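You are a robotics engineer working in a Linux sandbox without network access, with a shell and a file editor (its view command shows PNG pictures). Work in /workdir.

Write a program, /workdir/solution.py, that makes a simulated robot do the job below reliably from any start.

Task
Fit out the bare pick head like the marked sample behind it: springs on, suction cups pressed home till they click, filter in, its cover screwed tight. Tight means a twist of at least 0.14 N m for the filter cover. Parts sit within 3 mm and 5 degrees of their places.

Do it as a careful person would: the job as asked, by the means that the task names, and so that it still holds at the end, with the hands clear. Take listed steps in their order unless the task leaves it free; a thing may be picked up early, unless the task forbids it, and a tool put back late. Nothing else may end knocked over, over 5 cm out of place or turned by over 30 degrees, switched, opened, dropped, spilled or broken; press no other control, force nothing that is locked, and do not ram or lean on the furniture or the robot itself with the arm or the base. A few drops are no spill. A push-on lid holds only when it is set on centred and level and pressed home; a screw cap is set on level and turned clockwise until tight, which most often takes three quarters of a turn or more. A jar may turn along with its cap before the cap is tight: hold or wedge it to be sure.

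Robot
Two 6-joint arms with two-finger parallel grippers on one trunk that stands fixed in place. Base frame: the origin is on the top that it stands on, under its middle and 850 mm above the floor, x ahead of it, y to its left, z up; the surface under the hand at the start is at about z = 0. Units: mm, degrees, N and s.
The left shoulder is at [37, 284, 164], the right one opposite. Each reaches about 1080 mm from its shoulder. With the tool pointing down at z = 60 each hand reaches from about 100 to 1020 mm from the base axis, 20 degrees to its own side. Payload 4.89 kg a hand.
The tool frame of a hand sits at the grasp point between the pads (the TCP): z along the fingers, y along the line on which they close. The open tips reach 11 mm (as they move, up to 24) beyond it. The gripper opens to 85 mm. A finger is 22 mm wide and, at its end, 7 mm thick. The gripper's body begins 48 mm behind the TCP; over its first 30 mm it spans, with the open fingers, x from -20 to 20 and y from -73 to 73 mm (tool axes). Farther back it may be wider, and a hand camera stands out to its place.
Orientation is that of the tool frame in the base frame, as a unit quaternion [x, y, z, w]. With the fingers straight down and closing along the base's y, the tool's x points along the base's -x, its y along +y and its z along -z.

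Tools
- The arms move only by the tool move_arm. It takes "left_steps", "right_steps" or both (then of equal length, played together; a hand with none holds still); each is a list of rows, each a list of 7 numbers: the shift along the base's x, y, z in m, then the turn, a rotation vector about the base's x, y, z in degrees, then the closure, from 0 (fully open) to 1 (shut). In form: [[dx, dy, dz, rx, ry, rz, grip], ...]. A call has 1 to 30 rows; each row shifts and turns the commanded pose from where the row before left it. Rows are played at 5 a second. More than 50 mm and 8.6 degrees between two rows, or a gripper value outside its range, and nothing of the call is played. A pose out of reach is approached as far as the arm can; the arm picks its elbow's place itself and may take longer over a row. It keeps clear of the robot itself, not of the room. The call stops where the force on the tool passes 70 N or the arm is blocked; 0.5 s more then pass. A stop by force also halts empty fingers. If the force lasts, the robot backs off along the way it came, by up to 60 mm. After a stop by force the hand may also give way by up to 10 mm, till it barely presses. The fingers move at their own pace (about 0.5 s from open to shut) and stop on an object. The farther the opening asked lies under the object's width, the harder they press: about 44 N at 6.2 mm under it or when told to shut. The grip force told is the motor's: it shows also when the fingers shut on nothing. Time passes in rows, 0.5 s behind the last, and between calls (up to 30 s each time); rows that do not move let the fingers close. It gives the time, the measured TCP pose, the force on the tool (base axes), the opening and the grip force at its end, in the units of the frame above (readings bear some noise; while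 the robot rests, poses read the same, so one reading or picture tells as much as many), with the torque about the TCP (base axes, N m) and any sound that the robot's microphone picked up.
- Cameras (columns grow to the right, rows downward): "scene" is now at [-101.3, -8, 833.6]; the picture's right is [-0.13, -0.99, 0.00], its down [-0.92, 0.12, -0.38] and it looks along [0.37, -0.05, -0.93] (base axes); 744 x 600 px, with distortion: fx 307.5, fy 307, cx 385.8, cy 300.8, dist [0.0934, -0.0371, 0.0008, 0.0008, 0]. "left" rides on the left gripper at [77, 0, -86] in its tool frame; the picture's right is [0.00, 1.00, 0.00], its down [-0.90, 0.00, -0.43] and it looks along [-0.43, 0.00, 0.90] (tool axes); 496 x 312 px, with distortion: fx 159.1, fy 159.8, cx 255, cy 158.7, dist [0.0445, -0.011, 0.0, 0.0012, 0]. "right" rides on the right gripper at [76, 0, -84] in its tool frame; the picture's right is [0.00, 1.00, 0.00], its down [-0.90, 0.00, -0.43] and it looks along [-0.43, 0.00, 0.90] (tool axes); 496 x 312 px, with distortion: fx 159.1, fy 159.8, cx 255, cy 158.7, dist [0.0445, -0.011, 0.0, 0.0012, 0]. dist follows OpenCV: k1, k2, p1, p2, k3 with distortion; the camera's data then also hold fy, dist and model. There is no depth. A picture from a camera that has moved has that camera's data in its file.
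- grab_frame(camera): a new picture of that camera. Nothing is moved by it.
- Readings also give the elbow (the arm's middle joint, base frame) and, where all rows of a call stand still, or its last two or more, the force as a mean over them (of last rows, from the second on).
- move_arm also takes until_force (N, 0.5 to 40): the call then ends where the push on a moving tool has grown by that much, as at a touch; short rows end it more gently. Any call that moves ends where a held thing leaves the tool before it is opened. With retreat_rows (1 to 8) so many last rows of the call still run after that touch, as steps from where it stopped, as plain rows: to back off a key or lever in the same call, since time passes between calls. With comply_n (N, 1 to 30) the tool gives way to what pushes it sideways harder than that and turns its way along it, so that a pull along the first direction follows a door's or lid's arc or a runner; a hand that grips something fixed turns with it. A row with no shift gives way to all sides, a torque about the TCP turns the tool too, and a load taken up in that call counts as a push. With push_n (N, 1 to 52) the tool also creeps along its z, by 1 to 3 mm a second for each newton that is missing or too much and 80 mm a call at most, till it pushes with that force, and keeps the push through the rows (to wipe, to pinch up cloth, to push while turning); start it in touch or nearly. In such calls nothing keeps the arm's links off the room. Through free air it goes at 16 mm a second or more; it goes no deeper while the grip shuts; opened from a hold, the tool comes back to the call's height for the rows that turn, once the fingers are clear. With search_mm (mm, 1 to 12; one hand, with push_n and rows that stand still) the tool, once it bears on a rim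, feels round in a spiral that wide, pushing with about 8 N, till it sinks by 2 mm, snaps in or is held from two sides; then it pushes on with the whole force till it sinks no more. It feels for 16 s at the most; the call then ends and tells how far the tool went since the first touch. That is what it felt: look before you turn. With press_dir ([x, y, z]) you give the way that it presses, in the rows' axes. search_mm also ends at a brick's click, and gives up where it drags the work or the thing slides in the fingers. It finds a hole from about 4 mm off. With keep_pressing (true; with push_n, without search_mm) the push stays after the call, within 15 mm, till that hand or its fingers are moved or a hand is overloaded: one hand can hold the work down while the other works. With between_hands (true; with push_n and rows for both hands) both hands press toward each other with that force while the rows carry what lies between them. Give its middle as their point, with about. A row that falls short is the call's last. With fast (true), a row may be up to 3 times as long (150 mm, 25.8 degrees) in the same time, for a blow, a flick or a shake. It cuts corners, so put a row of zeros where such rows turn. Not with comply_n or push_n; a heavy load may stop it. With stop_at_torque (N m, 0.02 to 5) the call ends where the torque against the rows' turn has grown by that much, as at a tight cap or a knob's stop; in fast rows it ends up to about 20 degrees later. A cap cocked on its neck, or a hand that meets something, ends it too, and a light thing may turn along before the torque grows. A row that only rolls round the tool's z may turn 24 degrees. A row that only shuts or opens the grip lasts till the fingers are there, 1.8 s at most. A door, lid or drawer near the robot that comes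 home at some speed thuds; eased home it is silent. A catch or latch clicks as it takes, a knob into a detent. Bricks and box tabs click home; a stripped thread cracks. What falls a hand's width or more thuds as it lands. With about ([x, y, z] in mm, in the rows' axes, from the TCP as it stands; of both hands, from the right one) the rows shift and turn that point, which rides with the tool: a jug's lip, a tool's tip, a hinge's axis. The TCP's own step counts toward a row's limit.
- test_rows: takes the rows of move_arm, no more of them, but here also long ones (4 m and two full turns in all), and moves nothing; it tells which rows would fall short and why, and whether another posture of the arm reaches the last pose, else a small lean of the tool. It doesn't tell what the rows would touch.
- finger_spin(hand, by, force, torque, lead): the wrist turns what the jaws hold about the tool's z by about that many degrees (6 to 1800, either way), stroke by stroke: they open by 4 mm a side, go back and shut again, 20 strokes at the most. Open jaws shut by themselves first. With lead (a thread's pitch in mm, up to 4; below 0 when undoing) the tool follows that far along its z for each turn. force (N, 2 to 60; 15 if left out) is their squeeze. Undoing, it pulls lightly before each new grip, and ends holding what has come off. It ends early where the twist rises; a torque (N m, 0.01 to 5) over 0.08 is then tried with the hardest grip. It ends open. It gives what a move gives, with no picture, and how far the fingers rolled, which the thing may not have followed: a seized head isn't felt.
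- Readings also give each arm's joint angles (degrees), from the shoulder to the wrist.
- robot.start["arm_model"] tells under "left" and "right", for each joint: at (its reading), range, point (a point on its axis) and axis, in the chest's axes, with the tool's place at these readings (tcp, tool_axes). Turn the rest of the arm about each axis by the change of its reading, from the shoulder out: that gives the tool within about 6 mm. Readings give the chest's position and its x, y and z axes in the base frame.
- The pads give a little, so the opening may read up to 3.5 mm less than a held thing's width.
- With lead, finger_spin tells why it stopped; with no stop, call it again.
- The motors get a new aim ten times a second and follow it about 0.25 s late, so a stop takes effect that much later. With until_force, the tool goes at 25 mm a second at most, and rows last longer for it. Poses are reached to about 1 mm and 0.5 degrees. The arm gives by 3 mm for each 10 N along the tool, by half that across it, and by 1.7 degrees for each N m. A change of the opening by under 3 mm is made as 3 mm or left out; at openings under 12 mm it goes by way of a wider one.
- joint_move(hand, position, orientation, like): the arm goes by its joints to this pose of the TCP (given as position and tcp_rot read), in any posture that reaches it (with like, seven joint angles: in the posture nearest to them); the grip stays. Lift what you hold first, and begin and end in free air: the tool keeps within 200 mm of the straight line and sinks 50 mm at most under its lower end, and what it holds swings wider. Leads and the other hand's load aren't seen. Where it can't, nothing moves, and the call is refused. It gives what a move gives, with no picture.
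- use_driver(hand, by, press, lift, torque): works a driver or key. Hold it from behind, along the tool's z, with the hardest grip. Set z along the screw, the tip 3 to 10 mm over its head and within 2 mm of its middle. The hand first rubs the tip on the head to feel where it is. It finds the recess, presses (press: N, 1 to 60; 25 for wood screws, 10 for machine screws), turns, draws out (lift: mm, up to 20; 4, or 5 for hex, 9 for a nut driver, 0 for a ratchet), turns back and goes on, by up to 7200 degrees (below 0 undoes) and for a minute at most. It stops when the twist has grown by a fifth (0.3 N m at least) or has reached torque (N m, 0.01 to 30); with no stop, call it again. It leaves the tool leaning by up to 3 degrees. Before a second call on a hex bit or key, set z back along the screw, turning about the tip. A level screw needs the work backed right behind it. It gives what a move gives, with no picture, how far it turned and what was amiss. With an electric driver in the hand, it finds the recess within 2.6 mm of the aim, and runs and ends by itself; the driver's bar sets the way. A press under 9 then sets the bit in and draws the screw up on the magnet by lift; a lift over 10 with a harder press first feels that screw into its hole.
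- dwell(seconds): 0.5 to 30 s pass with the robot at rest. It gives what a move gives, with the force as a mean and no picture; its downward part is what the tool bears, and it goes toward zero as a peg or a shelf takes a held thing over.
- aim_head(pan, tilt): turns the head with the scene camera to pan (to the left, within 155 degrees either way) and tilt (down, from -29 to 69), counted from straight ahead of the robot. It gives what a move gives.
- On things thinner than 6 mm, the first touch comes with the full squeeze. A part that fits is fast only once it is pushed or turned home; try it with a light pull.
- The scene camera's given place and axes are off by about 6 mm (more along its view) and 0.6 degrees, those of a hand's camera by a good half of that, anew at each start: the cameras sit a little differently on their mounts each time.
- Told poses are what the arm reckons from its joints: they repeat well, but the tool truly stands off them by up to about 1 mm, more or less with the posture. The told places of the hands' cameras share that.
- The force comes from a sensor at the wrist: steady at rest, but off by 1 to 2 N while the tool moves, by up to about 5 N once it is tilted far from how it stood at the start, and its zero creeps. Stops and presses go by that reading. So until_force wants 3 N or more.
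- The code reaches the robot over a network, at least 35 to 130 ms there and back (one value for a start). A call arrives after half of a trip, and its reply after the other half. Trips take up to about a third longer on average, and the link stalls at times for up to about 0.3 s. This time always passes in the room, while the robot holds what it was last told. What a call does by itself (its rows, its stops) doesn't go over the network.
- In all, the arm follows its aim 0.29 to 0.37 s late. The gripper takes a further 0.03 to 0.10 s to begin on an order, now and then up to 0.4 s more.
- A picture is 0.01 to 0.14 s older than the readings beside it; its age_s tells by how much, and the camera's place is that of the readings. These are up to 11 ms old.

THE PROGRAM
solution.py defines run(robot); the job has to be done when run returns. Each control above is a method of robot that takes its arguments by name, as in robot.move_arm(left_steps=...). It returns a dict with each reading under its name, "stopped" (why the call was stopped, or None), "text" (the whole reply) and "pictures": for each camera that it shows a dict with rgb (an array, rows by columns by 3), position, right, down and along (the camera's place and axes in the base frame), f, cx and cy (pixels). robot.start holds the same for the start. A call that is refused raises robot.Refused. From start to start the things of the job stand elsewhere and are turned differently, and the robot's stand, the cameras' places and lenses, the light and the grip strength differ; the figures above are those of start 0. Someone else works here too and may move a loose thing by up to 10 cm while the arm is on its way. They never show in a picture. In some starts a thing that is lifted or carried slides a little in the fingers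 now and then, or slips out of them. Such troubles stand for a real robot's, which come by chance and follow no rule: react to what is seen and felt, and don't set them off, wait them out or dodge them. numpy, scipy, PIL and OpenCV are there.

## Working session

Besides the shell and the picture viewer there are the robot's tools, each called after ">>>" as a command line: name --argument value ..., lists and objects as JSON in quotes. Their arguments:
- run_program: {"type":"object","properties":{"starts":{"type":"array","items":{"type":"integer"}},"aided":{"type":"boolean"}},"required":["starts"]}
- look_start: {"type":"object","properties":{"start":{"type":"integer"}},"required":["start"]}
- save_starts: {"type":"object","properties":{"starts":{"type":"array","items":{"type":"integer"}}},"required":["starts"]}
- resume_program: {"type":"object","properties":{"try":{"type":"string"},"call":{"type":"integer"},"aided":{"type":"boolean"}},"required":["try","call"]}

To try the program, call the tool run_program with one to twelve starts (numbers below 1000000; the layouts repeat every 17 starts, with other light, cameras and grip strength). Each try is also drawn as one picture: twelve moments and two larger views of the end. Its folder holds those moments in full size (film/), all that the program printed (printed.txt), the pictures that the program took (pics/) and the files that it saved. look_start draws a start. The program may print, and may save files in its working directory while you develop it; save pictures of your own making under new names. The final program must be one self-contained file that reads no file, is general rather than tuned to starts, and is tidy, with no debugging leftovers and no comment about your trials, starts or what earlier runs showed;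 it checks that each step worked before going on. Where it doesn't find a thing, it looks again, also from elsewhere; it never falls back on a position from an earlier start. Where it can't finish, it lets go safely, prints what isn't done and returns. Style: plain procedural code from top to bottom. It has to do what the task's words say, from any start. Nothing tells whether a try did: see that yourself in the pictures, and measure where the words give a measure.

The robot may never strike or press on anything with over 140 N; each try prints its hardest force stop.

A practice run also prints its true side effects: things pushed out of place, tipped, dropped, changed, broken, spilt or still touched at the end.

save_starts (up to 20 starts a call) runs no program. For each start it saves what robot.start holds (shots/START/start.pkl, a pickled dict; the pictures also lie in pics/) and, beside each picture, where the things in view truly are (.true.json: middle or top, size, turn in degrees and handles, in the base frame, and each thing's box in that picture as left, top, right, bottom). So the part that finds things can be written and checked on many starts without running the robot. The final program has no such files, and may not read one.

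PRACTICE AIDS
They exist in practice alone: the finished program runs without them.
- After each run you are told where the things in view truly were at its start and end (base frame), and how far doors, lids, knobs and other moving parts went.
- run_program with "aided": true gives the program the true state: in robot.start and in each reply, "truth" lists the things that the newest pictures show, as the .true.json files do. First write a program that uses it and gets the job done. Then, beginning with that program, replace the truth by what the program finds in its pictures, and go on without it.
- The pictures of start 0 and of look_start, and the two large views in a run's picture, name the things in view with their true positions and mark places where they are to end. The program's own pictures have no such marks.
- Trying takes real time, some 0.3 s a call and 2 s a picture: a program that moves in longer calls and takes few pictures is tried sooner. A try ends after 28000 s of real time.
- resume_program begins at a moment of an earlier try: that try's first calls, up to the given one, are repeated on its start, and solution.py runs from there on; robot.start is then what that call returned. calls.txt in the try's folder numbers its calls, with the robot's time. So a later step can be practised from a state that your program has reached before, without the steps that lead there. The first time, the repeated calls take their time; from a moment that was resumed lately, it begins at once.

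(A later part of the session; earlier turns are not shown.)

```bash
cd /workdir && ls && wc -l src/*.py && cat src/a_top.py src/b_motion.py src/c_camera.py
```

```text
an1.py
base.py
brief.py
build.sh
cal.pkl
cal4.pkl
data.py
dropped.py
e1.py
e2.py
exp.py
exp_base.py
fit1.py
fit2.py
fit3.py
lib.py
maps.pkl
notes.sh
out.sh
pics
runs
sheet.py
shots
show.py
solution.py
src
src_v1
start0
t_a.py
t_b.py
t_cal.py
t_id.py
t_map.py
t_prof.py
v1.py
v2.py
view
vis0.py
zoom.py
   49 src/a_top.py
  209 src/b_motion.py
  141 src/c_camera.py
  163 src/d_bench.py
   84 src/dev_collect.py
   85 src/e_parts.py
  161 src/f_plan.py
  365 src/g_job.py
   71 src/z_dev.py
 1328 total
"""Fit out the bare pick head: three springs, three suction cups, the filter and its cover.

Lengths are in mm, angles in degrees and forces in N, all in the robot's base frame.
"""
import contextlib
import itertools
from types import SimpleNamespace

import cv2
import numpy as np
from scipy import ndimage
from scipy.optimize import least_squares
from scipy.spatial.transform import Rotation

HANDS = ("left", "right")
SIDE = {"left": 1, "right": -1}
UP = np.array([0.0, 0.0, 1.0])
FULL_OPENING = 85.2
TRAVEL_HEIGHT = 150.0
CELL = 2.0
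CAMERA = np.array([77.0, 0.0, -85.0])
CAMERA_AXES = np.array([[0.0, 1.0, 0.0], [-0.9, 0.0, -0.43], [-0.43, 0.0, 0.9]])

BLOCK_LENGTH, BLOCK_WIDTH, BLOCK_TOP = 200.0, 44.0, 28.0
PLATE_LENGTH, PLATE_WIDTH = 250.0, 62.0
BOARD_LENGTH, BOARD_WIDTH, BOARD_TOP = 140.0, 50.0, 8.0
PEGS = (-45.0, 0.0, 45.0)
SPINDLES, BOSS = (78.0, 26.0, -26.0), -78.0
THREAD_PITCH, COVER_TRAVEL = 1.5, 5.0
TIGHT = 0.28

# For each kind of part: its size, the openings to go round it and to hold it, how far under its top it is held,
# the heights of its foot over the block where it meets its pin and where it is home, whether it goes on
# either way up, and its half width from foot to top.
KINDS = {
    "spring": SimpleNamespace(length=30.0, width=13.7, wide=26.0, shut=10.0, hold=7.0, meets=40.0, home=0.0,
                              either_way=True, profile=[(-15, 6.8), (15, 6.8)]),
    "cup": SimpleNamespace(length=21.0, width=17.0, wide=30.0, shut=10.0, hold=7.0, meets=40.0, home=29.5,
                           either_way=False,
                           profile=[(-10.5, 7.6), (0.5, 7.6), (1.5, 6.6), (3.5, 8.4), (5.8, 6.6), (10.5, 9.0)]),
    "filter": SimpleNamespace(length=26.0, width=18.0, wide=30.0, shut=14.0, hold=8.0, meets=22.0, home=7.0,
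                              either_way=True, profile=[(-13, 8.8), (13, 8.8)]),
    "cover": SimpleNamespace(length=38.0, width=33.0, wide=46.0, shut=26.0, hold=10.0, meets=33.0, home=5.0,
                             either_way=False, profile=[(-19, 16.5), (-9, 16.5), (-8.9, 14.2), (19, 14.2)]),
}


class Mishap(Exception):
    """A step did not work."""


# ---------------------------------------------------------------- the arms

def other(hand):
    return "right" if hand == "left" else "left"


def wrap(angle):
    return (angle + 180.0) % 360.0 - 180.0


def heading(angle):
    return np.array([np.cos(np.radians(angle)), np.sin(np.radians(angle)), 0.0])


def bearing(vector):
    return np.degrees(np.arctan2(vector[1], vector[0]))


def tool_axes(yaw, tilt=0.0):
    """Tool frame with a level closing line; a positive tilt raises the camera's side."""
    return Rotation.from_euler("ZY", [yaw, tilt + 180.0], degrees=True).as_matrix()


def yaw_and_tilt(axes):
    yaw = np.degrees(np.arctan2(-axes[0, 1], axes[1, 1]))
    return yaw, np.degrees(np.arctan2(-axes[:, 2] @ heading(yaw), -axes[2, 2]))


def pose(job, hand):
    return (np.array(job.reading[hand + "_position"], float),
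            Rotation.from_quat(job.reading[hand + "_tcp_rot"]).as_matrix())


def tip_reach(opening):
    """How far the finger tips stand beyond the tool's centre point."""
    return float(np.interp(opening, [0, 18, 35, 55, 70, 85], [24.0, 24.2, 23.2, 19.9, 16.2, 10.8]))


def posture(job, hand, place, axes):
    """The arm's joint centres for a tool pose, or None where the joints do not allow it."""
    base, forward = job.bases[hand], axes[:, 2]
    wrist = place - 242.0 * forward
    reach = np.hypot(*(wrist - base)[:2])
    if reach < 145.0:
        return None
    swing = bearing(wrist - base) + SIDE[hand] * np.degrees(np.arcsin(134.0 / reach))
    ahead, across = heading(swing), heading(swing + 90.0)
    link = np.cross(forward, across)
    if np.linalg.norm(link) < 0.3:
        return None
    link /= np.linalg.norm(link)
    out, rise = (wrist - 100.0 * link - base) @ ahead, (wrist - 100.0 * link - base)[2]
    span = np.hypot(out, rise)
    roll = np.degrees(np.arctan2(axes[:, 1] @ link, -axes[:, 0] @ link))
    if not 158.0 < span < 800.0 or abs(roll) > 171.0 or abs(swing) > 165.0:
        return None
    lift = np.arctan2(rise, out) + np.arccos((425.0 ** 2 + span ** 2 - 392.0 ** 2) / (850.0 * span))
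    elbow = base + 425.0 * (np.cos(lift) * ahead + np.sin(lift) * UP)
    return SimpleNamespace(swing=swing, inward=-SIDE[hand] * across, elbow=elbow, wrist=wrist,
                           bend=wrist - 100.0 * link, forearm_end=base + out * ahead + rise * UP)


def line_gap(points, start, end):
    along = np.clip((points - start) @ (end - start) / ((end - start) @ (end - start)), 0.0, 1.0)
    return np.linalg.norm(points - start - along[:, None] * (end - start), axis=1)


def hand_boxes(opening):
    """Boxes (low corner, high corner) round the hand's +y half, in the tool frame."""
    tip, half = tip_reach(opening), opening / 2.0
    return np.array([[[-11, half, tip - 20], [11, half + 7.5, tip]],
                     [[-11, half, tip - 38], [11, half + 14, tip - 20]],
                     [[-16, half, tip - 52], [16, half + 26, tip - 36]],
                     [[-20, 0, -100], [20, min(half + 48, 73), tip - 52]],
                     [[-40, 0, -290], [40, 42, -72]],
                     [[30, 0, -125], [100, 24, -68]]], float)


def body_gap(job, hand, place, axes, opening):
    """Rough distance from the hand and wrist to the robot's own base, upper arms and mast."""
    arm = posture(job, hand, place, axes)
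    if arm is None:
        return -np.inf
    wide = min(opening / 2.0 + 48.0, 73.0) - 20.0
    balls = np.array([[0, opening / 2, 5, 14], [0, -opening / 2, 5, 14], [0, wide, -60, 22], [0, -wide, -60, 22],
                      [0, 0, -95, 42], [0, 0, -145, 42], [0, 0, -195, 42], [0, 0, -242, 50], [77, 0, -90, 22]])
    centres = np.vstack([place + balls[:, :3] @ axes.T, arm.bend])
    radii = np.append(balls[:, 3], 50.0)
    base, far_base = job.bases[hand], job.bases[other(hand)]
    far_arm = posture(job, other(hand), *pose(job, other(hand)))
    rods = [(base * [1, 1, 0], base, 70.0), (base, base + 145.0 * arm.inward, 62.0),
            (base + 138.0 * arm.inward, arm.elbow + 138.0 * arm.inward, 54.0),
            (far_base * [1, 1, 0], far_base, 70.0), (np.zeros(3), 130.0 * UP, 62.0), (np.zeros(3), 800.0 * UP, 40.0)]
    if far_arm is not None:
        rods += [(far_base, far_base + 145.0 * far_arm.inward, 62.0),
                 (far_base + 138.0 * far_arm.inward, far_arm.elbow + 138.0 * far_arm.inward, 54.0)]
    return min((line_gap(centres, start, end) - radii - radius).min() for start, end, radius in rods)


def route(job, hand, start, goal, height=TRAVEL_HEIGHT):
    """Poses from start to goal: up, round the arm's base with the tool upright, and down."""
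    base, ends = job.bases[hand], []
    for place, axes in (start, goal):
        arm = posture(job, hand, place, axes)
        swing = bearing(place - base) if arm is None else arm.swing
        yaw, tilt = yaw_and_tilt(axes)
        ends.append(np.array([np.hypot(*(place - base)[:2]), bearing(place - base), place[2], swing + wrap(yaw - swing), tilt]))
    first, last = ends
    raised = [np.r_[end[:2], max(end[2], height), end[3:]] for end in ends]
    keys = [first, *raised, last]
    if abs(last[3] - first[3]) > 20.0 or abs(last[1] - first[1]) > 20.0:
        keys[2:2] = [np.r_[max(end[0], 300.0), end[1:4], 0.0] for end in raised]
    poses = []
    for here, there in zip(keys, keys[1:]):
        change = there - here
        length = np.linalg.norm([change[0], np.radians(change[1]) * max(here[0], there[0]), change[2]])
        if length < 0.01 and np.hypot(*change[3:]) < 0.01:
            continue
        count = int(max(length / 45.0, np.hypot(*change[3:]) / 7.5)) + 1
        for key in np.linspace(here, there, count + 1)[1:]:
            poses.append((base * [1, 1, 0] + key[0] * heading(key[1]) + key[2] * UP, tool_axes(*key[3:])))
    return poses or [goal]


def closure(opening):
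    return float(np.clip(1.0 - opening / FULL_OPENING, 0.0, 1.0))


def rows_through(start, poses, opening):
    rows = []
    for (place, axes), (next_place, next_axes) in zip([start] + poses, poses):
        turn = Rotation.from_matrix(next_axes @ axes.T).as_rotvec(degrees=True)
        rows.append([*((next_place - place) / 1000.0).tolist(), *turn.tolist(), closure(opening)])
    return rows


def passable(job, hand, poses, opening):
    """Whether the arm can follow these poses from where it is."""
    if any(posture(job, hand, *each) is None for each in poses[len(poses) // 2:]):
        return False
    few = [poses[i] for i in np.unique(np.linspace(0, len(poses) - 1, 30).round().astype(int))]
    try:
        reply = job.robot.test_rows(**{hand + "_steps": rows_through(pose(job, hand), few, opening)})
    except job.robot.Refused:
        return False
    return "fall short" not in reply["text"]


def note(job, reply):
    job.reading = reply
    job.clicked |= any(line.startswith("heard") and ("snap" in line or "click" in line)
                       for line in reply["text"].splitlines())


def play(job, hand, rows, **options):
    """Play rows; tells whether they were stopped."""
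    for first in range(0, len(rows), 30):
        note(job, job.robot.move_arm(**{hand + "_steps": rows[first:first + 30]}, **options))
        if job.reading["stopped"]:
            return True
    return False


def follow(job, hand, poses, opening):
    stopped = play(job, hand, rows_through(pose(job, hand), poses, opening))
    if stopped or np.linalg.norm(pose(job, hand)[0] - poses[-1][0]) > 4.0:
        raise Mishap(f"the {hand} hand did not get where it was sent")


def travel(job, hand, goal, opening, height=TRAVEL_HEIGHT, then=()):
    """Go to a pose if the arm can get there and on through the poses in `then`."""
    poses = route(job, hand, pose(job, hand), goal, height)
    if not passable(job, hand, poses + list(then), opening):
        return False
    follow(job, hand, poses, opening)
    return True


def shift(job, hand, offset, opening, stride=20.0, **options):
    count = int(np.linalg.norm(offset) / stride) + 1
    row = [*(np.asarray(offset, float) / count / 1000.0).tolist(), 0.0, 0.0, 0.0, closure(opening)]
    return play(job, hand, [row] * count, **options)


def set_fingers(job, hand, opening):
    shift(job, hand, np.zeros(3), opening)
    return job.reading[hand + "_grip_width"]


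def settle(job, hand, place, opening, within=0.3):
    """Work off the joints' friction until the tool stands over the place."""
    for gain in (1.0, 0.7, 0.7, 0.5, 0.5, 0.5, 0.5):
        error = place - pose(job, hand)[0]
        if np.hypot(*error[:2]) < within and abs(error[2]) < 1.0:
            break
        shift(job, hand, gain * error, opening)


def park(job, hand):
    """Take a hand up and out to its own side, clear of the other arm and of the head camera's view."""
    goal = job.bases[hand] * [1, 1, 0] + 380.0 * heading(70.0 * SIDE[hand]) + 330.0 * UP
    if np.linalg.norm(pose(job, hand)[0] - goal) < 10.0:
        return
    for height in (330.0, TRAVEL_HEIGHT, 230.0):
        if travel(job, hand, (goal, tool_axes(70.0 * SIDE[hand])), FULL_OPENING, height):
            return
    raise Mishap(f"the {hand} hand cannot be taken out of the way")


# ---------------------------------------------------------------- the cameras

def as_shot(picture, hand):
    return SimpleNamespace(hand=hand, rgb=picture["rgb"].astype(np.float32) / 255.0,
                           origin=np.array(picture["position"], float),
                           axes=np.array([picture["right"], picture["down"], picture["along"]], float),
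                           focus=np.array([picture["f"], picture["fy"]]),
                           middle=np.array([picture["cx"], picture["cy"]]), lens=picture["dist"])


def mounted(shot, mount):
    """The shot with its camera's place corrected by a shift and a turn in the camera's own axes."""
    turn = Rotation.from_rotvec(mount[3:], degrees=True).as_matrix()
    return SimpleNamespace(**{**vars(shot), "origin": shot.origin + mount[:3] @ shot.axes, "axes": turn.T @ shot.axes})


def look(job, hand):
    return mounted(as_shot(job.robot.grab_frame(camera=hand)["pictures"][hand], hand), job.mounts[hand])


def project(shot, points):
    local = (np.asarray(points, float) - shot.origin) @ shot.axes.T
    depth = np.maximum(local[..., 2], 0.45 * np.hypot(local[..., 0], local[..., 1]) + 1e-6)
    x, y = local[..., 0] / depth, local[..., 1] / depth
    k1, k2, p1, p2, k3 = shot.lens
    rr = x * x + y * y
    bulge = 1.0 + rr * (k1 + rr * (k2 + rr * k3))
    return shot.middle + shot.focus * np.stack([x * bulge + 2 * p1 * x * y + p2 * (rr + 2 * x * x),
                                                y * bulge + p1 * (rr + 2 * y * y) + 2 * p2 * x * y], axis=-1)


def in_view(shot, pixels):
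    """Which pixels lie in the picture and are not hidden by the fingers."""
    aside, below = np.abs(pixels[..., 0] - shot.middle[0]), pixels[..., 1] - shot.middle[1]
    return (aside < 232) & (pixels[..., 1] > 3) & (below < np.where(aside < 45, 4, np.where(aside < 125, 22, 60)))


def sample(image, pixels):
    count = pixels.size // 2
    table = np.resize(np.clip(pixels, -9.0, 999.0).astype(np.float32), (count // 256 + 1, 256, 2))
    values = cv2.remap(np.float32(image), table, None, cv2.INTER_CUBIC, borderMode=cv2.BORDER_REPLICATE)
    return values.reshape(-1, *image.shape[2:])[:count].reshape(pixels.shape[:-1] + image.shape[2:])


def level_grid(low, high, step, height):
    x, y = np.meshgrid(np.arange(low[0], high[0] + 1e-6, step), np.arange(low[1], high[1] + 1e-6, step), indexing="ij")
    return np.stack([x, y, np.full_like(x, height)], axis=-1)


def redness(rgb):
    return (rgb[..., 0] - rgb[..., 1]) / (rgb[..., 0] + 0.08)


def blueness(rgb):
    return (rgb[..., 2] - rgb[..., 0]) / (rgb[..., 2] + 0.08)


# ---------------------------------------------------------------- the pick head

def on_head(head, along, across=0.0, height=0.0):
    """A point by its distance from the block's middle towards the spindles, to their left, and over its top."""
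    return (head[:3] + np.multiply.outer(along, heading(head[3])) + np.multiply.outer(across, heading(head[3] + 90.0))
            + np.multiply.outer(height, UP))


def find_head(shot):
    """The red block that has a brass boss and no cups: its top's middle, heading, length and width, or None."""
    grid = level_grid(shot.origin - 450.0, shot.origin + 450.0, 2.0, BLOCK_TOP)
    pixels = project(shot, grid)
    rgb, seen = sample(shot.rgb, pixels), in_view(shot, pixels)
    red = ndimage.binary_closing((redness(rgb) > 0.45) & seen, np.ones((5, 5)))
    labels, count = ndimage.label(red)
    for label in np.flatnonzero(np.bincount(labels.ravel())[1:] > 1200) + 1:
        patch = labels == label
        middle, sides, angle = cv2.minAreaRect(grid[patch][:, :2].astype(np.float32))
        head = np.array([*middle, BLOCK_TOP, angle + 90.0 * (sides[1] > sides[0]), BLOCK_LENGTH, BLOCK_WIDTH])
        around = ndimage.binary_dilation(patch, iterations=3)
        if (abs(max(sides) - BLOCK_LENGTH) > 16.0 or abs(min(sides) - BLOCK_WIDTH) > 16.0 or not seen[around].all()
                or (blueness(rgb[ndimage.binary_dilation(patch, iterations=12)]) > 0.4).sum() > 60):
            continue
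        ends = [sample(shot.rgb, project(shot, on_head(head, way * BOSS + np.linspace(-9, 9, 7), 0.0, 5.0)))
                for way in (1, -1)]
        brass = [np.mean(end[:, 1] - end[:, 2]) for end in ends]
        if max(brass) - min(brass) > 0.05:
            head[3] += 180.0 * (brass[1] > brass[0])
            return head
    return None


def outline(head):
    """Points round the block's top, and the outward direction at each."""
    lengthwise, crosswise = np.linspace(-0.47, 0.47, 40) * head[4], np.linspace(-0.36, 0.36, 12) * head[5]
    points = [on_head(head, lengthwise, way * head[5] / 2) for way in (1, -1)]
    points += [on_head(head, way * head[4] / 2, crosswise) for way in (1, -1)]
    outward = [np.tile(heading(head[3] + turn), (len(side), 1)) for turn, side in zip((90, -90, 0, 180), points)]
    return np.vstack(points), np.vstack(outward)


def trace_outline(shot, head, reach):
    """Where the red top ends in the picture, within `reach` pixels of where it is thought to."""
    points, outward = outline(head)
    pixels = project(shot, points)
    across = (project(shot, points + np.cross(outward, UP)) - pixels)[:, ::-1] * [1, -1]
    across *= np.sign(((project(shot, points + outward) - pixels) * across).sum(1))[:, None]
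    across /= np.linalg.norm(across, axis=1)[:, None]
    steps = np.arange(-reach - 0.75, reach + 0.8, 0.25)
    profile = sample(shot.rgb[..., 0] - shot.rgb[..., 1], pixels[:, None] + steps[:, None] * across[:, None])
    fall, rows = profile[:, :-6] - profile[:, 6:], np.arange(len(points))
    best = np.clip(fall.argmax(1), 1, fall.shape[1] - 2)
    before, peak, after = (fall[rows, best + k] for k in (-1, 0, 1))
    offset = steps[best + 3] + 0.125 * np.clip((before - after) / np.minimum(before - 2 * peak + after, -1e-6), -2, 2)
    side_hidden = ((shot.origin - points) * outward).sum(1) < 3.0
    usable = side_hidden & in_view(shot, pixels) & (peak > 0.3 * np.percentile(peak, 75)) & (peak > 0.02)
    return pixels + offset[:, None] * across, across, usable


def softened(misses, scale):
    """Misses shrunk so that stray ones have little say in a least squares fit."""
    return np.sign(misses) * scale * np.sqrt(np.log1p((misses / scale) ** 2))


def fit_head(shots, head, doubt, mount_doubt, reaches):
    """Fit the block and a correction of the camera's mount to the outline; also tells the share of it that fits."""
    prior, spread = np.r_[head, np.zeros(6)], np.r_[doubt, mount_doubt]
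    free = spread > 0
    values = prior.copy()

    def misses(change, traces):
        values[free] = prior[free] + change * spread[free]
        points = outline(values[:6])[0]
        return np.concatenate([((project(mounted(shot, values[6:]), points) - edge) * across).sum(1)[usable]
                               for shot, (edge, across, usable) in zip(shots, traces)])

    change = np.zeros(free.sum())
    for reach in reaches:
        traces = [trace_outline(mounted(shot, values[6:]), values[:6], reach) for shot in shots]
        change = least_squares(lambda each: np.r_[softened(misses(each, traces), 0.2 * reach), 0.3 * each], change).x
        left = misses(change, traces)
    return values[:6], values[6:], (np.abs(left) < 0.6).sum() / max(len(left), 25 * len(shots))
```

```bash
cd /workdir && cat src/d_bench.py src/e_parts.py
```

```text
# ---------------------------------------------------------------- the bench

def tones(shot):
    """Per pixel: brightness, coolness and greenness as log ratios to the bare plywood round it."""
    logs = np.log(cv2.GaussianBlur(shot.rgb, (0, 0), 0.7) + 0.04)
    tone = np.stack([logs.mean(-1), logs[..., 2] - logs[..., 0], logs @ np.float32([-0.55, 1.0, -0.45])], axis=-1)
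    seen = in_view(shot, np.dstack(np.indices(logs.shape[:2])[::-1]))
    wood = seen & (tone[..., 0] > -1.45) & (np.abs(tone[..., 1] + 0.45) < 0.35) & (np.abs(tone[..., 2]) < 0.09)
    usual = np.median(tone[wood], axis=0) if wood.any() else np.float32([-0.6, -0.35, 0.0])
    wood = (seen & (np.abs(tone - usual) < [0.4, 0.1, 0.04]).all(-1)).astype(np.float32)
    nearby = cv2.GaussianBlur((tone - usual) * wood[..., None], (0, 0), 18)
    return tone - usual - nearby / (cv2.GaussianBlur(wood, (0, 0), 18)[..., None] + 0.02)


def strangeness(tone):
    """Over 1 where a pixel is not plywood: cooler or darker than it, or of a strong colour."""
    return np.max([(tone[..., 1] - 0.18 * np.minimum(tone[..., 0], 0.0)) / 0.085, -tone[..., 1] / 0.4,
                   np.abs(tone[..., 2]) / 0.1], axis=0)


def least_over(shots, images, points, unseen=9.0):
    """The least value that any picture shows at each point; far views count for less."""
    least = np.full(points.shape[:-1], unseen)
    for shot, image in zip(shots, images):
        pixels = project(shot, points)
        far = np.maximum(np.linalg.norm((points - shot.origin)[..., :2], axis=-1) - 190.0, 0.0) / 150.0
        least = np.where(in_view(shot, pixels), np.minimum(least, sample(image, pixels) + far), least)
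    return least


def within(points, middle, angle, length, width):
    offset = points[..., :2] - middle[:2]
    return (np.abs(offset @ heading(angle)[:2]) < length / 2) & (np.abs(offset @ heading(angle + 90.0)[:2]) < width / 2)


def distance(points, place):
    return np.linalg.norm((points - place)[..., :2], axis=-1)


def morph(image, operation, radius):
    disc = cv2.getStructuringElement(cv2.MORPH_ELLIPSE, (2 * int(radius) + 1,) * 2)
    return cv2.morphologyEx(np.float32(image), operation, disc)


def best_outline(image, grid, profile, band, allowed):
    """Middle, heading and contrast of the shape, given as (along, half width), that stands out most round about."""
    step, (along, half_width) = grid[1, 0, 0] - grid[0, 0, 0], np.transpose(profile)
    half = np.ceil((np.hypot(along[-1], half_width.max()) + 1.5 * band) / step) * step
    near, best = level_grid([-half, -half], [half, half], step, 0.0), (None, 0.0, -np.inf)
    for angle in np.arange(0.0, 360.0 if np.ptp(half_width) else 180.0, 2.0):
        ahead, aside = near @ heading(angle), near @ heading(angle + 90.0)
        outside = np.maximum(np.abs(ahead) - along[-1], np.abs(aside) - np.interp(ahead, along, half_width))
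        inner = np.clip(0.5 - outside / step, 0.0, 1.0)
        outer = np.clip(0.5 - (outside - band) / step, 0.0, 1.0) - inner
        score = cv2.filter2D(np.float32(image), -1, np.float32(inner / inner.sum() - outer / outer.sum()))[allowed]
        if score.max() > best[2]:
            best = (grid[allowed][score.argmax()], angle, float(score.max()))
    return best


def on_board(job, points, margin=0.0):
    if job.board is None:
        return np.zeros(points.shape[:-1], bool)
    return within(points, *job.board, BOARD_LENGTH + 2 * margin, BOARD_WIDTH + 2 * margin)


def under_head(job, points, margin=0.0):
    return within(points, job.head, job.head[3], PLATE_LENGTH + 2 * margin, PLATE_WIDTH + 2 * margin)


def standing_out(job, shot):
    """Per pixel: over 1 where it shows neither plywood nor the bare peg board."""
    tone = tones(shot)
    value = strangeness(tone)
    if job.board is None:
        return value
    middle, angle = job.board
    corners = np.array([[1, 1], [1, -1], [-1, -1], [-1, 1]]) * [BOARD_LENGTH / 2 + 3, BOARD_WIDTH / 2 + 3]
    rim = middle + np.linspace(corners, np.roll(corners, 1, axis=0), 9).reshape(-1, 2) @ [heading(angle), heading(angle + 90.0)]
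    pixels = np.int32(project(shot, np.vstack([rim, rim - BOARD_TOP * UP])) + 0.5)
    board = cv2.fillConvexPoly(np.zeros(value.shape, np.uint8), cv2.convexHull(pixels), 1) > 0
    if not board.any():
        return value
    lighter = (tone[..., 0] - np.percentile(tone[..., 0][board], 25)) / 0.2
    steel = np.minimum(lighter, (tone[..., 1] + 0.1 * np.minimum(tone[..., 0], 0.0)) / 0.09)
    return np.where(board, morph(np.maximum(steel, blueness(shot.rgb) / 0.35), cv2.MORPH_CLOSE, 3), value)


def taken_cells(job, shots, grid):
    """Which cells of a level grid hold something, and which of them look blue."""
    images = [standing_out(job, shot) for shot in shots]
    levels = [least_over(shots, images, grid * [1, 1, 0] + height * UP) > 1.0 for height in (8.0, 24.0)[:len(shots)]]
    return np.any(levels, axis=0), least_over(shots, [-blueness(shot.rgb) for shot in shots], grid) < -0.4


def new_spot(place, cells, blue, kind=None):
    return SimpleNamespace(place=place * [1, 1, 0], cells=cells, blue=blue, kind=kind, part=None)


def spots_in(job, grid, taken, blue):
    """The small things among the taken cells."""
    labels, count = ndimage.label(morph(taken & ~under_head(job, grid, 2.0), cv2.MORPH_OPEN, 2))
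    return [new_spot(grid[patch].mean(0), grid[patch], blue[patch].mean() > 0.4)
            for patch in (labels == label for label in range(1, count + 1)) if patch.sum() < 600]


def spots_near(job, shot, place):
    """The small things that one picture shows round a place."""
    grid = level_grid(place[:2] - 90.0, place[:2] + 90.0, CELL, BOARD_TOP)
    taken, blue = taken_cells(job, [shot], grid)
    taken &= in_view(shot, project(shot, grid)) & (job.tall[cells_of(job, grid)] == 0.0)
    spots = spots_in(job, grid, morph(taken, cv2.MORPH_CLOSE, 2) > 0, blue)
    return [spot for spot in spots if distance(spot.place, place) < 60.0]


def map_bench(job, shots):
    """Note the peg board, how tall the large things can be at most, and the spots where small things are."""
    grid = job.grid
    all_tones = [tones(shot) for shot in shots]
    foreign = (least_over(shots, [strangeness(tone) for tone in all_tones], grid) > 1.0) & ~under_head(job, grid, 2.0)
    dark = morph(least_over(shots, [-tone[..., 0] for tone in all_tones], grid) > 0.45, cv2.MORPH_CLOSE, 5)
    middle, angle, contrast = best_outline(foreign * (0.6 + 0.4 * dark), grid, [(way * BOARD_LENGTH / 2, BOARD_WIDTH / 2) for way in (-1, 1)], 8.0, foreign)
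    job.board = (middle, angle) if contrast > 0.6 else None
    taken, blue = taken_cells(job, shots, grid)
    solid = morph(taken & ~under_head(job, grid, 2.0) & ~on_board(job, grid, 2.0), cv2.MORPH_CLOSE, 3)
    large = morph(morph(solid, cv2.MORPH_OPEN, 22.0 / CELL), cv2.MORPH_DILATE, 4) * solid > 0
    shapes = [morph(strangeness(tone), cv2.MORPH_CLOSE, 3) for tone in all_tones]
    job.tall = np.zeros(large.shape)
    job.tall[large] = np.max([(height + 14.0) * (least_over(shots, shapes, grid[large] * [1, 1, 0] + height * UP) > 1.0)
                              for height in np.arange(20.0, 81.0, 12.0)], axis=0).clip(22.0)
    job.spots = spots_in(job, grid, taken & ~large, blue)
    for peg in pegs(job):
        if all(distance(spot.place, peg) > 15.0 for spot in job.spots):
            job.spots.append(new_spot(peg, np.zeros((0, 3)), False))


def pegs(job):
    return [] if job.board is None else [job.board[0] + along * heading(job.board[1]) for along in PEGS]


def cells_of(job, points):
    index = np.round((points[..., :2] - job.grid[0, 0, :2]) / CELL).astype(int)
    return tuple(np.moveaxis(np.clip(index, 0, np.array(job.tall.shape) - 1), -1, 0))


def room_heights(job, but_spot=None, but_station=None):
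    """How high things stand on each cell, and the same with ever wider margins round them."""
    grid, head = job.grid, job.head
    heights = np.max([BOARD_TOP * on_board(job, grid), 6.0 * under_head(job, grid),
                      22.0 * within(grid, head, head[3], BLOCK_LENGTH + 22.0, PLATE_WIDTH),
                      BLOCK_TOP * within(grid, head, head[3], BLOCK_LENGTH, BLOCK_WIDTH), job.tall], axis=0)
    for peg in pegs(job):
        if but_spot is None or distance(but_spot.place, peg) > 6.0:
            heights[distance(grid, peg) < 3.0] = 19.0
    for spot in job.spots:
        if spot is not but_spot:
            heights[cells_of(job, spot.cells)] = 40.0
    for station in (*SPINDLES, BOSS):
        if station != but_station:
            heights[distance(grid, on_head(head, station)) < (18.0 if station == BOSS else 9.5)] = 80.0
    return [morph(heights, cv2.MORPH_DILATE, margin / CELL) for margin in (2.0, 4.0, 8.0, 14.0)]


# ---------------------------------------------------------------- the parts

def ring_values(shot, image, centres, radii):
    """Picture values on level circles round the centres: centres by radii by directions."""
    turn = np.radians(np.arange(0.0, 360.0, 12.0))
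    circles = np.multiply.outer(radii, np.stack([np.cos(turn), np.sin(turn), 0.0 * turn], axis=-1))
    return sample(image, project(shot, np.asarray(centres)[..., None, None, :] + circles))


def best_round(shot, image, place, height, pattern, reach):
    """The centre near `place` round which the picture is most like a pattern of (radius, value), and how like."""
    radii = np.linspace(pattern[0][0], pattern[-1][0], 10)
    wanted = np.interp(radii, *np.transpose(pattern))[:, None]
    wanted = (wanted - wanted.mean()) / wanted.std()
    for span, step in ((reach, 0.8), (0.8, 0.1)):
        centres = level_grid(place[:2] - span, place[:2] + span, step, height).reshape(-1, 3)
        values = ring_values(shot, image, centres, radii)
        likeness = (values * wanted).mean((1, 2)) / (values.std((1, 2)) + 0.004)
        place = centres[likeness.argmax()]
    return place, likeness.max()


def support(job, place):
    return BOARD_TOP * float(on_board(job, place, 1.0))


def standing(job, name, place, way_up=1.0):
    middle = place * [1, 1, 0] + (support(job, place) + KINDS[name].length / 2) * UP
    return SimpleNamespace(kind=name, middle=middle, axis=way_up * UP)


def find_standing(job, shot, place, reach=7.0):
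    """The part that stands near the place, upright or upside down, told by the rings it shows from above; or None."""
    grey, blue, floor = shot.rgb.mean(-1), blueness(shot.rgb), support(job, place)
    centre, likeness = best_round(shot, blue, place, floor + 21.0, [(5, 1), (7.5, 1), (10, 0), (12, 0)], reach)
    if likeness > 0.86 and ring_values(shot, blue, centre, [6.0]).mean() > 0.4:
        hole, ring = np.median(ring_values(shot, grey, centre, [1.5, 6.0]), axis=-1)
        return standing(job, "cup", centre, 1.0 if hole > 0.8 * ring else -1.0)
    centre, likeness = best_round(shot, grey, place, floor + 28.0,
                                  [(3, 0), (3.6, 0.1), (5.4, 1), (6, 1), (6.4, 0.85)], reach)
    hole, ring, rim, beside = np.median(ring_values(shot, grey, centre, [2.0, 5.7, 7.5, 10.7]), axis=-1)
    strange = np.median(ring_values(shot, strangeness(tones(shot)), centre, [5.7]))
    if likeness > 0.68 and hole < 0.65 * ring and strange > 1.0:
        return standing(job, "filter" if rim > 0.85 * ring and rim > 1.22 * beside else "spring", centre)
    collar = [(13.9, 0.6), (14.7, 0.5), (16.3, 0), (18, 0.6), (19.4, 1)]
    (low, upright), (high, upside_down) = (best_round(shot, grey, place, floor + height, collar, reach)
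                                           for height in (13.0, 36.0))
    if max(upright, upside_down) < 0.55:
        return None
    return standing(job, "cover", low) if upright > upside_down else standing(job, "cover", high, -1.0)


def find_lying(job, shot, spot):
    """The part that lies on its side at the spot, or None."""
    tone, strange = tones(shot), standing_out(job, shot) / 2.0
    for name in ("cup",) if spot.blue else ("cover", "filter", "spring"):
        kind = KINDS[name]
        grid = level_grid(spot.place[:2] - 42.0, spot.place[:2] + 42.0, 0.7, support(job, spot.place) + kind.width / 2)
        image = np.clip(sample(blueness(shot.rgb) / 0.6 if spot.blue else strange, project(shot, grid)), 0.0, 1.0)
        image[under_head(job, grid, 1.0)] = 0.0
        middle, angle, contrast = best_outline(image, grid, kind.profile, 3.0, distance(grid, spot.place) < 10.0)
        inside = within(grid, middle, angle, 0.8 * kind.length, 0.6 * kind.width)
        light, ahead = sample(tone[..., 0], project(shot, grid[inside])), (grid[inside] - middle) @ heading(angle)
        if name == "cover" and light[ahead < -10.0].mean() > light[ahead > 10.0].mean():
            angle += 180.0
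        looks_right = {"cover": np.percentile(light, 10) < -0.7 and image[inside].mean() > 0.7,
                       "filter": light.mean() > 0.02 and light.std() < 0.13}.get(name, True)
        if contrast > 0.4 and looks_right:
            return SimpleNamespace(kind=name, middle=middle, axis=heading(angle))
    return None


def covered_by(part, points):
    """Which points lie under or over the part."""
    kind = KINDS[part.kind]
    if abs(part.axis[2]) > 0.5:
        return distance(points, part.middle) < kind.width / 2 + 1.0
    return within(points, part.middle, bearing(part.axis), kind.length + 2.0, kind.width + 2.0)


def still_there(job, shot, part):
    line = part.middle + np.multiply.outer(np.linspace(-0.3, 0.3, 7) * KINDS[part.kind].length, part.axis)
    return (sample(standing_out(job, shot), project(shot, line)) > 1.0).mean() > 0.4
```

```bash
cd /workdir && cat src/f_plan.py src/z_dev.py; cat brief.py build.sh
```

```text
# ---------------------------------------------------------------- choosing poses

def hand_points(opening):
    """Points all over the hand, in the tool frame."""
    points = []
    for (low, high), step in zip(hand_boxes(opening), (3.5, 5.0, 6.0, 10.0, 14.0, 10.0)):
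        sides = [np.linspace(start, end, int((end - start) / step) + 2) for start, end in zip(low, high)]
        box = np.stack(np.meshgrid(*sides), axis=-1).reshape(-1, 3)
        points.append(box[((box == low) | (box == high)).any(1)])
    return np.vstack(points + [each * [1, -1, 1] for each in points])


def pose_cost(job, hand, place, axes, opening, room, points):
    """How much a pose crowds the things on the bench and the robot itself; infinite where it would touch them."""
    arm = posture(job, hand, place, axes)
    if arm is None or min(arm.wrist[2], arm.bend[2]) < 110.0:
        return np.inf
    placed = place + points @ axes.T
    cells, clear = cells_of(job, placed), placed[:, 2] - np.where(points[:, 2] < -10.0, 6.0, 0.5)
    cost = sum(weight for heights, weight in zip(room, (np.inf, 30.0, 10.0, 4.0)) if (clear < heights[cells]).any())
    if np.isinf(cost):
        return cost
    gap, (yaw, tilt) = body_gap(job, hand, place, axes, opening), yaw_and_tilt(axes)
    return np.inf if gap < -5.0 else cost + max(22.0 - gap, 0.0) + abs(wrap(yaw - arm.swing)) / 25.0 + 0.8 * abs(tilt)


def cheapest_first(options):
    return sorted((option for option in options if np.isfinite(option[0])), key=lambda option: option[0])


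def look_down_on(job, hand, place, stances, opening, yaw=None):
    """A picture from straight over a place, with the first (camera height, tilt) that the arm can take; or None."""
    points, room = hand_points(opening), room_heights(job)
    yaw = yaw_and_tilt(pose(job, hand)[1])[0] if yaw is None else yaw
    for height, tilt in stances:
        options = []
        for turn in np.arange(-180.0, 180.0, 20.0):
            axes = tool_axes(yaw + turn, tilt)
            goal = place * [1, 1, 0] + height * UP - axes @ (CAMERA + job.mounts[hand][:3] @ CAMERA_AXES)
            options.append((pose_cost(job, hand, goal, axes, opening, room, points) + abs(turn) / 10.0, (goal, axes)))
        if any(travel(job, hand, goal, opening) for _, goal in cheapest_first(options)[:3]):
            return look(job, hand)
    return None


def grasp_place(part, axes, floor):
    """Where the tool's centre goes for the pads to hold the part well and still clear the floor."""
    kind = KINDS[part.kind]
    tip = tip_reach(kind.width)
    pad = level_grid([-11.0, tip - 30.0], [11.0, tip], 1.0, 0.0).reshape(-1, 3)[:, [0, 2, 1]] @ axes.T
    if abs(part.axis[2]) > 0.5:
        place = part.middle + (kind.length / 2 - kind.hold) * UP - (tip - 8.0) * axes[:, 2]
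        return place + max(floor + 3.0 - place[2] - pad[:, 2].min(), 0.0) * UP
    height = max(floor + 1.5, part.middle[2] - 9.0) - pad[:, 2].min()
    touching = pad[np.abs(pad[:, 2] + height - part.middle[2]) < 1.0].mean(0)
    beyond = (pad[(pad[:, 2] + height < part.middle[2] + 22.0)] - touching) @ -part.axis
    ahead = np.clip(beyond.max() + 3.0 - kind.length / 2, 0.12 * kind.length, 0.25 * kind.length)
    return (part.middle + ahead * part.axis - touching) * [1, 1, 0] + height * UP


def in_hand(part, place, axes):
    """The part as the closed fingers hold it: its middle in the tool frame, and its lean against the tool."""
    yaw, tilt = yaw_and_tilt(axes)
    lean = np.degrees(np.arctan2(part.axis @ heading(yaw), part.axis[2]))
    return SimpleNamespace(kind=part.kind, middle=(part.middle - place) @ axes * [1, 0, 1], lean=wrap(lean - tilt))


def grasps(job, hand, part, room):
    """Ways to take the part, as (cost, pose, held part)."""
    kind, options = KINDS[part.kind], []
    points, lying = hand_points(kind.wide), abs(part.axis[2]) < 0.5
    if lying:
        yaws, tilts = bearing(part.axis) + np.array([0.0, 180.0]), range(-40, 71, 5)
    else:
        yaws, tilts = np.arange(0.0, 360.0, 15.0), (0, 12, -12, 22, -22, 32, -32, 45, 55, 62)
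    for axis in (part.axis, -part.axis) if lying and kind.either_way else (part.axis,):
        turned = SimpleNamespace(kind=part.kind, middle=part.middle, axis=axis)
        for yaw, tilt in itertools.product(yaws, tilts):
            axes = tool_axes(yaw, tilt)
            place = grasp_place(turned, axes, support(job, part.middle))
            cost = pose_cost(job, hand, place, axes, kind.wide, room, points)
            options.append((cost, (place, axes), in_hand(turned, place, axes)))
    return cheapest_first(options)


def settings(job, hand, held, middle, lean, room):
    """Poses that bring the held part's middle to a place with the given lean, as (cost, pose)."""
    tilt, opening, options = wrap(lean - held.lean), KINDS[held.kind].wide, []
    points = hand_points(opening)
    for yaw in np.arange(0.0, 360.0, 15.0) if -56.0 < tilt < 71.0 else ():
        axes = tool_axes(yaw, tilt)
        place = middle - axes @ held.middle
        options.append((pose_cost(job, hand, place, axes, opening, room, points), (place, axes)))
    return cheapest_first(options)


def seat_of(head, name, station, height=None):
    """Where the middle of a part is when its foot is home, or at the given height over the block."""
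    kind = KINDS[name]
    return on_head(head, station, 0.0, (kind.home if height is None else height) + kind.length / 2)


def grasps_to_fit(job, hand, spot, station):
    """The grasps from which the part at the spot can go straight onto its station."""
    part, room, costs, options = spot.part, room_heights(job, spot, station), {}, []
    if part.axis[2] < 0.5 and not KINDS[part.kind].either_way:
        return []
    for cost, grasp, held in grasps(job, hand, part, room_heights(job, spot)):
        key = round(held.lean), *np.round(held.middle)
        if key not in costs:
            ways = settings(job, hand, held, seat_of(job.head, part.kind, station), 0.0, room)
            costs[key] = ways[0][0] if ways else np.inf
        options.append((cost + costs[key], grasp, held))
    return cheapest_first(options)


def leans_on_bench(held):
    """How the held part can be put on the bench, as (cost, lean): upright if possible, else on its side."""
    return cheapest_first((1.4 * abs(lean) + 0.8 * abs(wrap(lean - held.lean)), lean) for lean in (0.0, 90.0, -90.0, 180.0)
                          if -38.0 < wrap(lean - held.lean) < 66.0)


def grasps_to_move(job, hand, spot):
    """The grasps for putting the part at the spot elsewhere, those first that turn it nearest to upright."""
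    return cheapest_first((cost + leans_on_bench(held)[0][0], grasp, held)
                          for cost, grasp, held in grasps(job, hand, spot.part, room_heights(job, spot))
                          if leans_on_bench(held))


def free_places(job, hand, room):
    """A few roomy places on the bench, near the head and well within the hand's reach."""
    clearance = ndimage.distance_transform_edt(room[0] == 0.0) * CELL
    merit = (np.minimum(clearance, 70.0) - 0.1 * distance(job.grid, job.head[:3])
             - 0.4 * np.maximum(np.abs(distance(job.grid, job.bases[hand]) - 430.0) - 130.0, 0.0))
    places = []
    for _ in range(6):
        places.append(job.grid[np.unravel_index(np.where(clearance > 30.0, merit, -np.inf).argmax(), merit.shape)])
        clearance[distance(job.grid, places[-1]) < 60.0] = 0.0
    return [place * [1, 1, 0] for place in places]


def settings_on_bench(job, hand, held):
    """Poses that put the held part down at a free place where it is easy to take again, as (cost, pose)."""
    kind, room = KINDS[held.kind], room_heights(job)
    points, places = hand_points(kind.wide), free_places(job, hand, room)
    for _, lean in leans_on_bench(held):
        lying, options = abs(lean) == 90.0, []
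        rest = (kind.width if lying else kind.length) / 2
        lowest = ((points - held.middle) @ tool_axes(0.0, lean - held.lean)[2]).min()
        for rank, place in enumerate(places):
            for cost, (goal, axes) in settings(job, hand, held, place + np.clip(1.0 - lowest, rest, rest + 6.0) * UP, lean, room):
                part = SimpleNamespace(kind=held.kind, middle=place + rest * UP,
                                       axis=heading(yaw_and_tilt(axes)[0] + 90.0 - lean))
                cost += min(pose_cost(job, hand, grasp_place(part, again, 0.0), again, kind.wide, room, points)
                            for again in (tool_axes(bearing(part.axis), 55.0), tool_axes(bearing(part.axis) + 180.0, -35.0))) if lying else 0.0
                options.append((cost + 4.0 * rank, (goal, axes)))
        if cheapest_first(options):
            return cheapest_first(options)
    return []


# ================= dev wrapper
import pickle, time, traceback
np.set_printoptions(suppress=True, precision=1, linewidth=220)
LOG, NOTES, STACK, STOPS = [], [], [], []
def say(*a): NOTES.append(' '.join(str(x) for x in a))
SHORT = {'spindle spring': 'spr', 'suction cup': 'cup', 'filter cartridge': 'fil', 'filter cover': 'cov'}
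class Spy:
    def __init__(s, r): s.r = r; s.n = 0; s.last = r.start
    def __getattr__(s, name):
        f = getattr(s.r, name)
        if name in ('start', 'Refused'): return f
        def call(**k):
            r = f(**k); s.n += 1
            if name == 'grab_frame':
                h = k['camera']; p = dict(r['pictures'][h])
                p.update(hand=h, tag='/'.join(STACK), n=s.n, truth=[t for t in r.get('truth', []) if t['name'] in SHORT or 'head' in t['name'] or 'board' in t['name']],
                         tool=(np.array(s.last[h + '_position']), Rotation.from_quat(s.last[h + '_tcp_rot']).as_matrix()), width=s.last[h + '_grip_width'], held=JOB[0].held)
                LOG.append(p)
                if p['held']:
                    for t in p['truth']:
                        loc = (np.array(t['centre']) - p['tool'][0]) @ p['tool'][1]
                        if t['name'] in SHORT and np.linalg.norm(loc) < 45: say('     #', s.n, 'true in hand', SHORT[t['name']], loc, 'tilt', t.get('tilt'), 'model', p['held'].middle if p['held'] else None)
            elif name != 'test_rows':
                s.last = r
                if 'mount' in STACK and ('until_force' in k or 'push_n' in k): STOPS.append(round(r[JOB[0].active + '_position'][2]))
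                extra = [l for l in r['text'].splitlines() if l.startswith('heard')]
                if extra or (r['stopped'] and 'until_force' not in k): say('     #', s.n, STACK[-1:], name, r['stopped'], extra)
            return r
        return call
JOB = [None]
def brief(x):
    if isinstance(x, SimpleNamespace): return '<' + ' '.join(brief(v) for k, v in vars(x).items() if k in ('kind', 'middle', 'axis', 'lean', 'part')) + '>'
    if isinstance(x, (list, tuple)): return '(' + ' '.join(brief(v) for v in x[:2]) + ')' if len(x) < 3 else '[%d]' % len(x)
    if isinstance(x, np.ndarray) and x.shape == (3, 3): return 'yaw %.0f tilt %.0f' % yaw_and_tilt(x)
    if isinstance(x, float): return '%.1f' % x
    return str(x)
def traced(name, show=True):
    f = globals()[name]
    def g(job, *a, **k):
        JOB[0] = job; STACK.append(name)
        if name == 'mount': del STOPS[:]
        n0 = job.robot.n
        try: r = f(job, *a, **k)
        except Exception as e:
            if not getattr(e, 'said', 0): say(' ' * len(STACK), '#', job.robot.n, name, 'RAISED', repr(e)); e.said = 1
            raise
        finally: STACK.pop()
        h = job.active; extra = ''
        if name == 'pick' and r: extra = '%s w %.1f F %.0f %s' % (brief(job.held), job.reading[h + '_grip_width'], job.reading[h + '_finger_force'], brief(pose(job, h)[1]))
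        if name == 'inspect': extra = brief(a[1].part) + ' at ' + str(a[1].place[:2]); a = a[:1]
        if name == 'carry': extra = brief(pose(job, h)[1])
        if name == 'mount': extra = 'stops %s' % STOPS
        if name == 'calibrate': extra = '%s %s' % (job.mounts[h], job.head)
        if name == 'survey': extra = 'board %s spots %s' % (brief(job.board), [(int(s.place[0]), int(s.place[1]), len(s.cells) * 4) for s in job.spots])
        if name in ('screw_cover', 'is_on'): extra = 'dev %s' % np.round(getattr(job, 'dev', 0), 2).tolist()
        if show: say(' ' * len(STACK), '#%d-%d t%.0f' % (n0, job.robot.n, job.reading['t']), name, ' '.join(brief(x) for x in a if not isinstance(x, list))[:70], '->', brief(r), extra)
        return r
    globals()[name] = g
for _n in ('calibrate', 'survey', 'inspect', 'pick', 'carry', 'mount', 'press_cup', 'screw_cover', 'put_down', 'is_on'):
    if _n in globals(): traced(_n)
for _n in ('sight_head', 'locate_head', 'fetch'): traced(_n, False)
_run = run
def run(robot):
    spy = Spy(robot)
    try: _run(spy)
    except Exception: say(traceback.format_exc()); print('CRASH', traceback.format_exc()[-600:])
    job = JOB[0]
    pickle.dump((LOG, {k: v for k, v in vars(job).items() if k not in ('robot', 'reading', 'grid')}), open('log.pkl', 'wb'))
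    open('notes.txt', 'w').write('\n'.join(NOTES) + '\n')
# brief.py runprefix [v] : one line per pick/insert
import sys,glob,re
for d in sorted(glob.glob('runs/%s*'%sys.argv[1])):
    print('==',d); line=''
    for l in open(d+'/notes.txt'):
        l=l.rstrip()
        m=re.search(r'#(\d+)-\d+ t\d+ pick (\w)\w+ <(\w+) <\w+ \[(.*?)\] \[(.*?)\]>> -> True <\w+ \[(.*)\] (\S+)> w (\S+) F (\S+) yaw (\S+) tilt (\S+)',l)
        if m:
            if line: print('  ',line)
            line='%s %s %s (%s) up %s tilt %s w %s'%(m[1],m[2],m[3],','.join('%.0f'%float(x) for x in m[4].split()[:2]),m[5].split()[2].rstrip('.'),m[11],m[8]); continue
        m=re.search(r'true in hand \w+ \[(.*)\] tilt (\S+) model \[(.*)\]',l)
        if m:
            a,b=[[float(x) for x in g.split()] for g in (m[1],m[3])]
            e=[round(x-y,1) for x,y in zip(a,b)]
            if max(map(abs,e))>1.5 or 3<int(m[2])<177: line+=' | ERR %s tilt %s'%(e,m[2])
            continue
        m=re.search(r' mount .*stops (.*)',l)
        if m: line+=' | '+m[1]; continue
        m=re.search(r' is_on .*-> (\w+) dev (.*)',l)
        if m: print('  ',line,'| on',m[1],m[2]); line=''; continue
        m=re.search(r' put_down ',l)
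        if m and 'RAISED' not in l: print('  ',line,'| put down'); line=''; continue
        if re.search(r'calibrate| carry .*-> \[|inspect .*-> True <|heard: snap|it sank and bears|twist at the wrist rose|pick .*-> False',l): continue
        if line: print('  ',line); line=''
        if 'survey' in l and len(sys.argv)<3: print('   survey',l.split()[0]); continue
        print('  ',l.strip()[:260])
#!/bin/sh
cd /workdir
if [ "$1" = final ]; then cat src/[a-g]_*.py > solution.py; else cat src/[a-g]_*.py src/z_dev.py $1 > solution.py; fi
python3 -c "import ast;ast.parse(open('/workdir/solution.py').read())"
```

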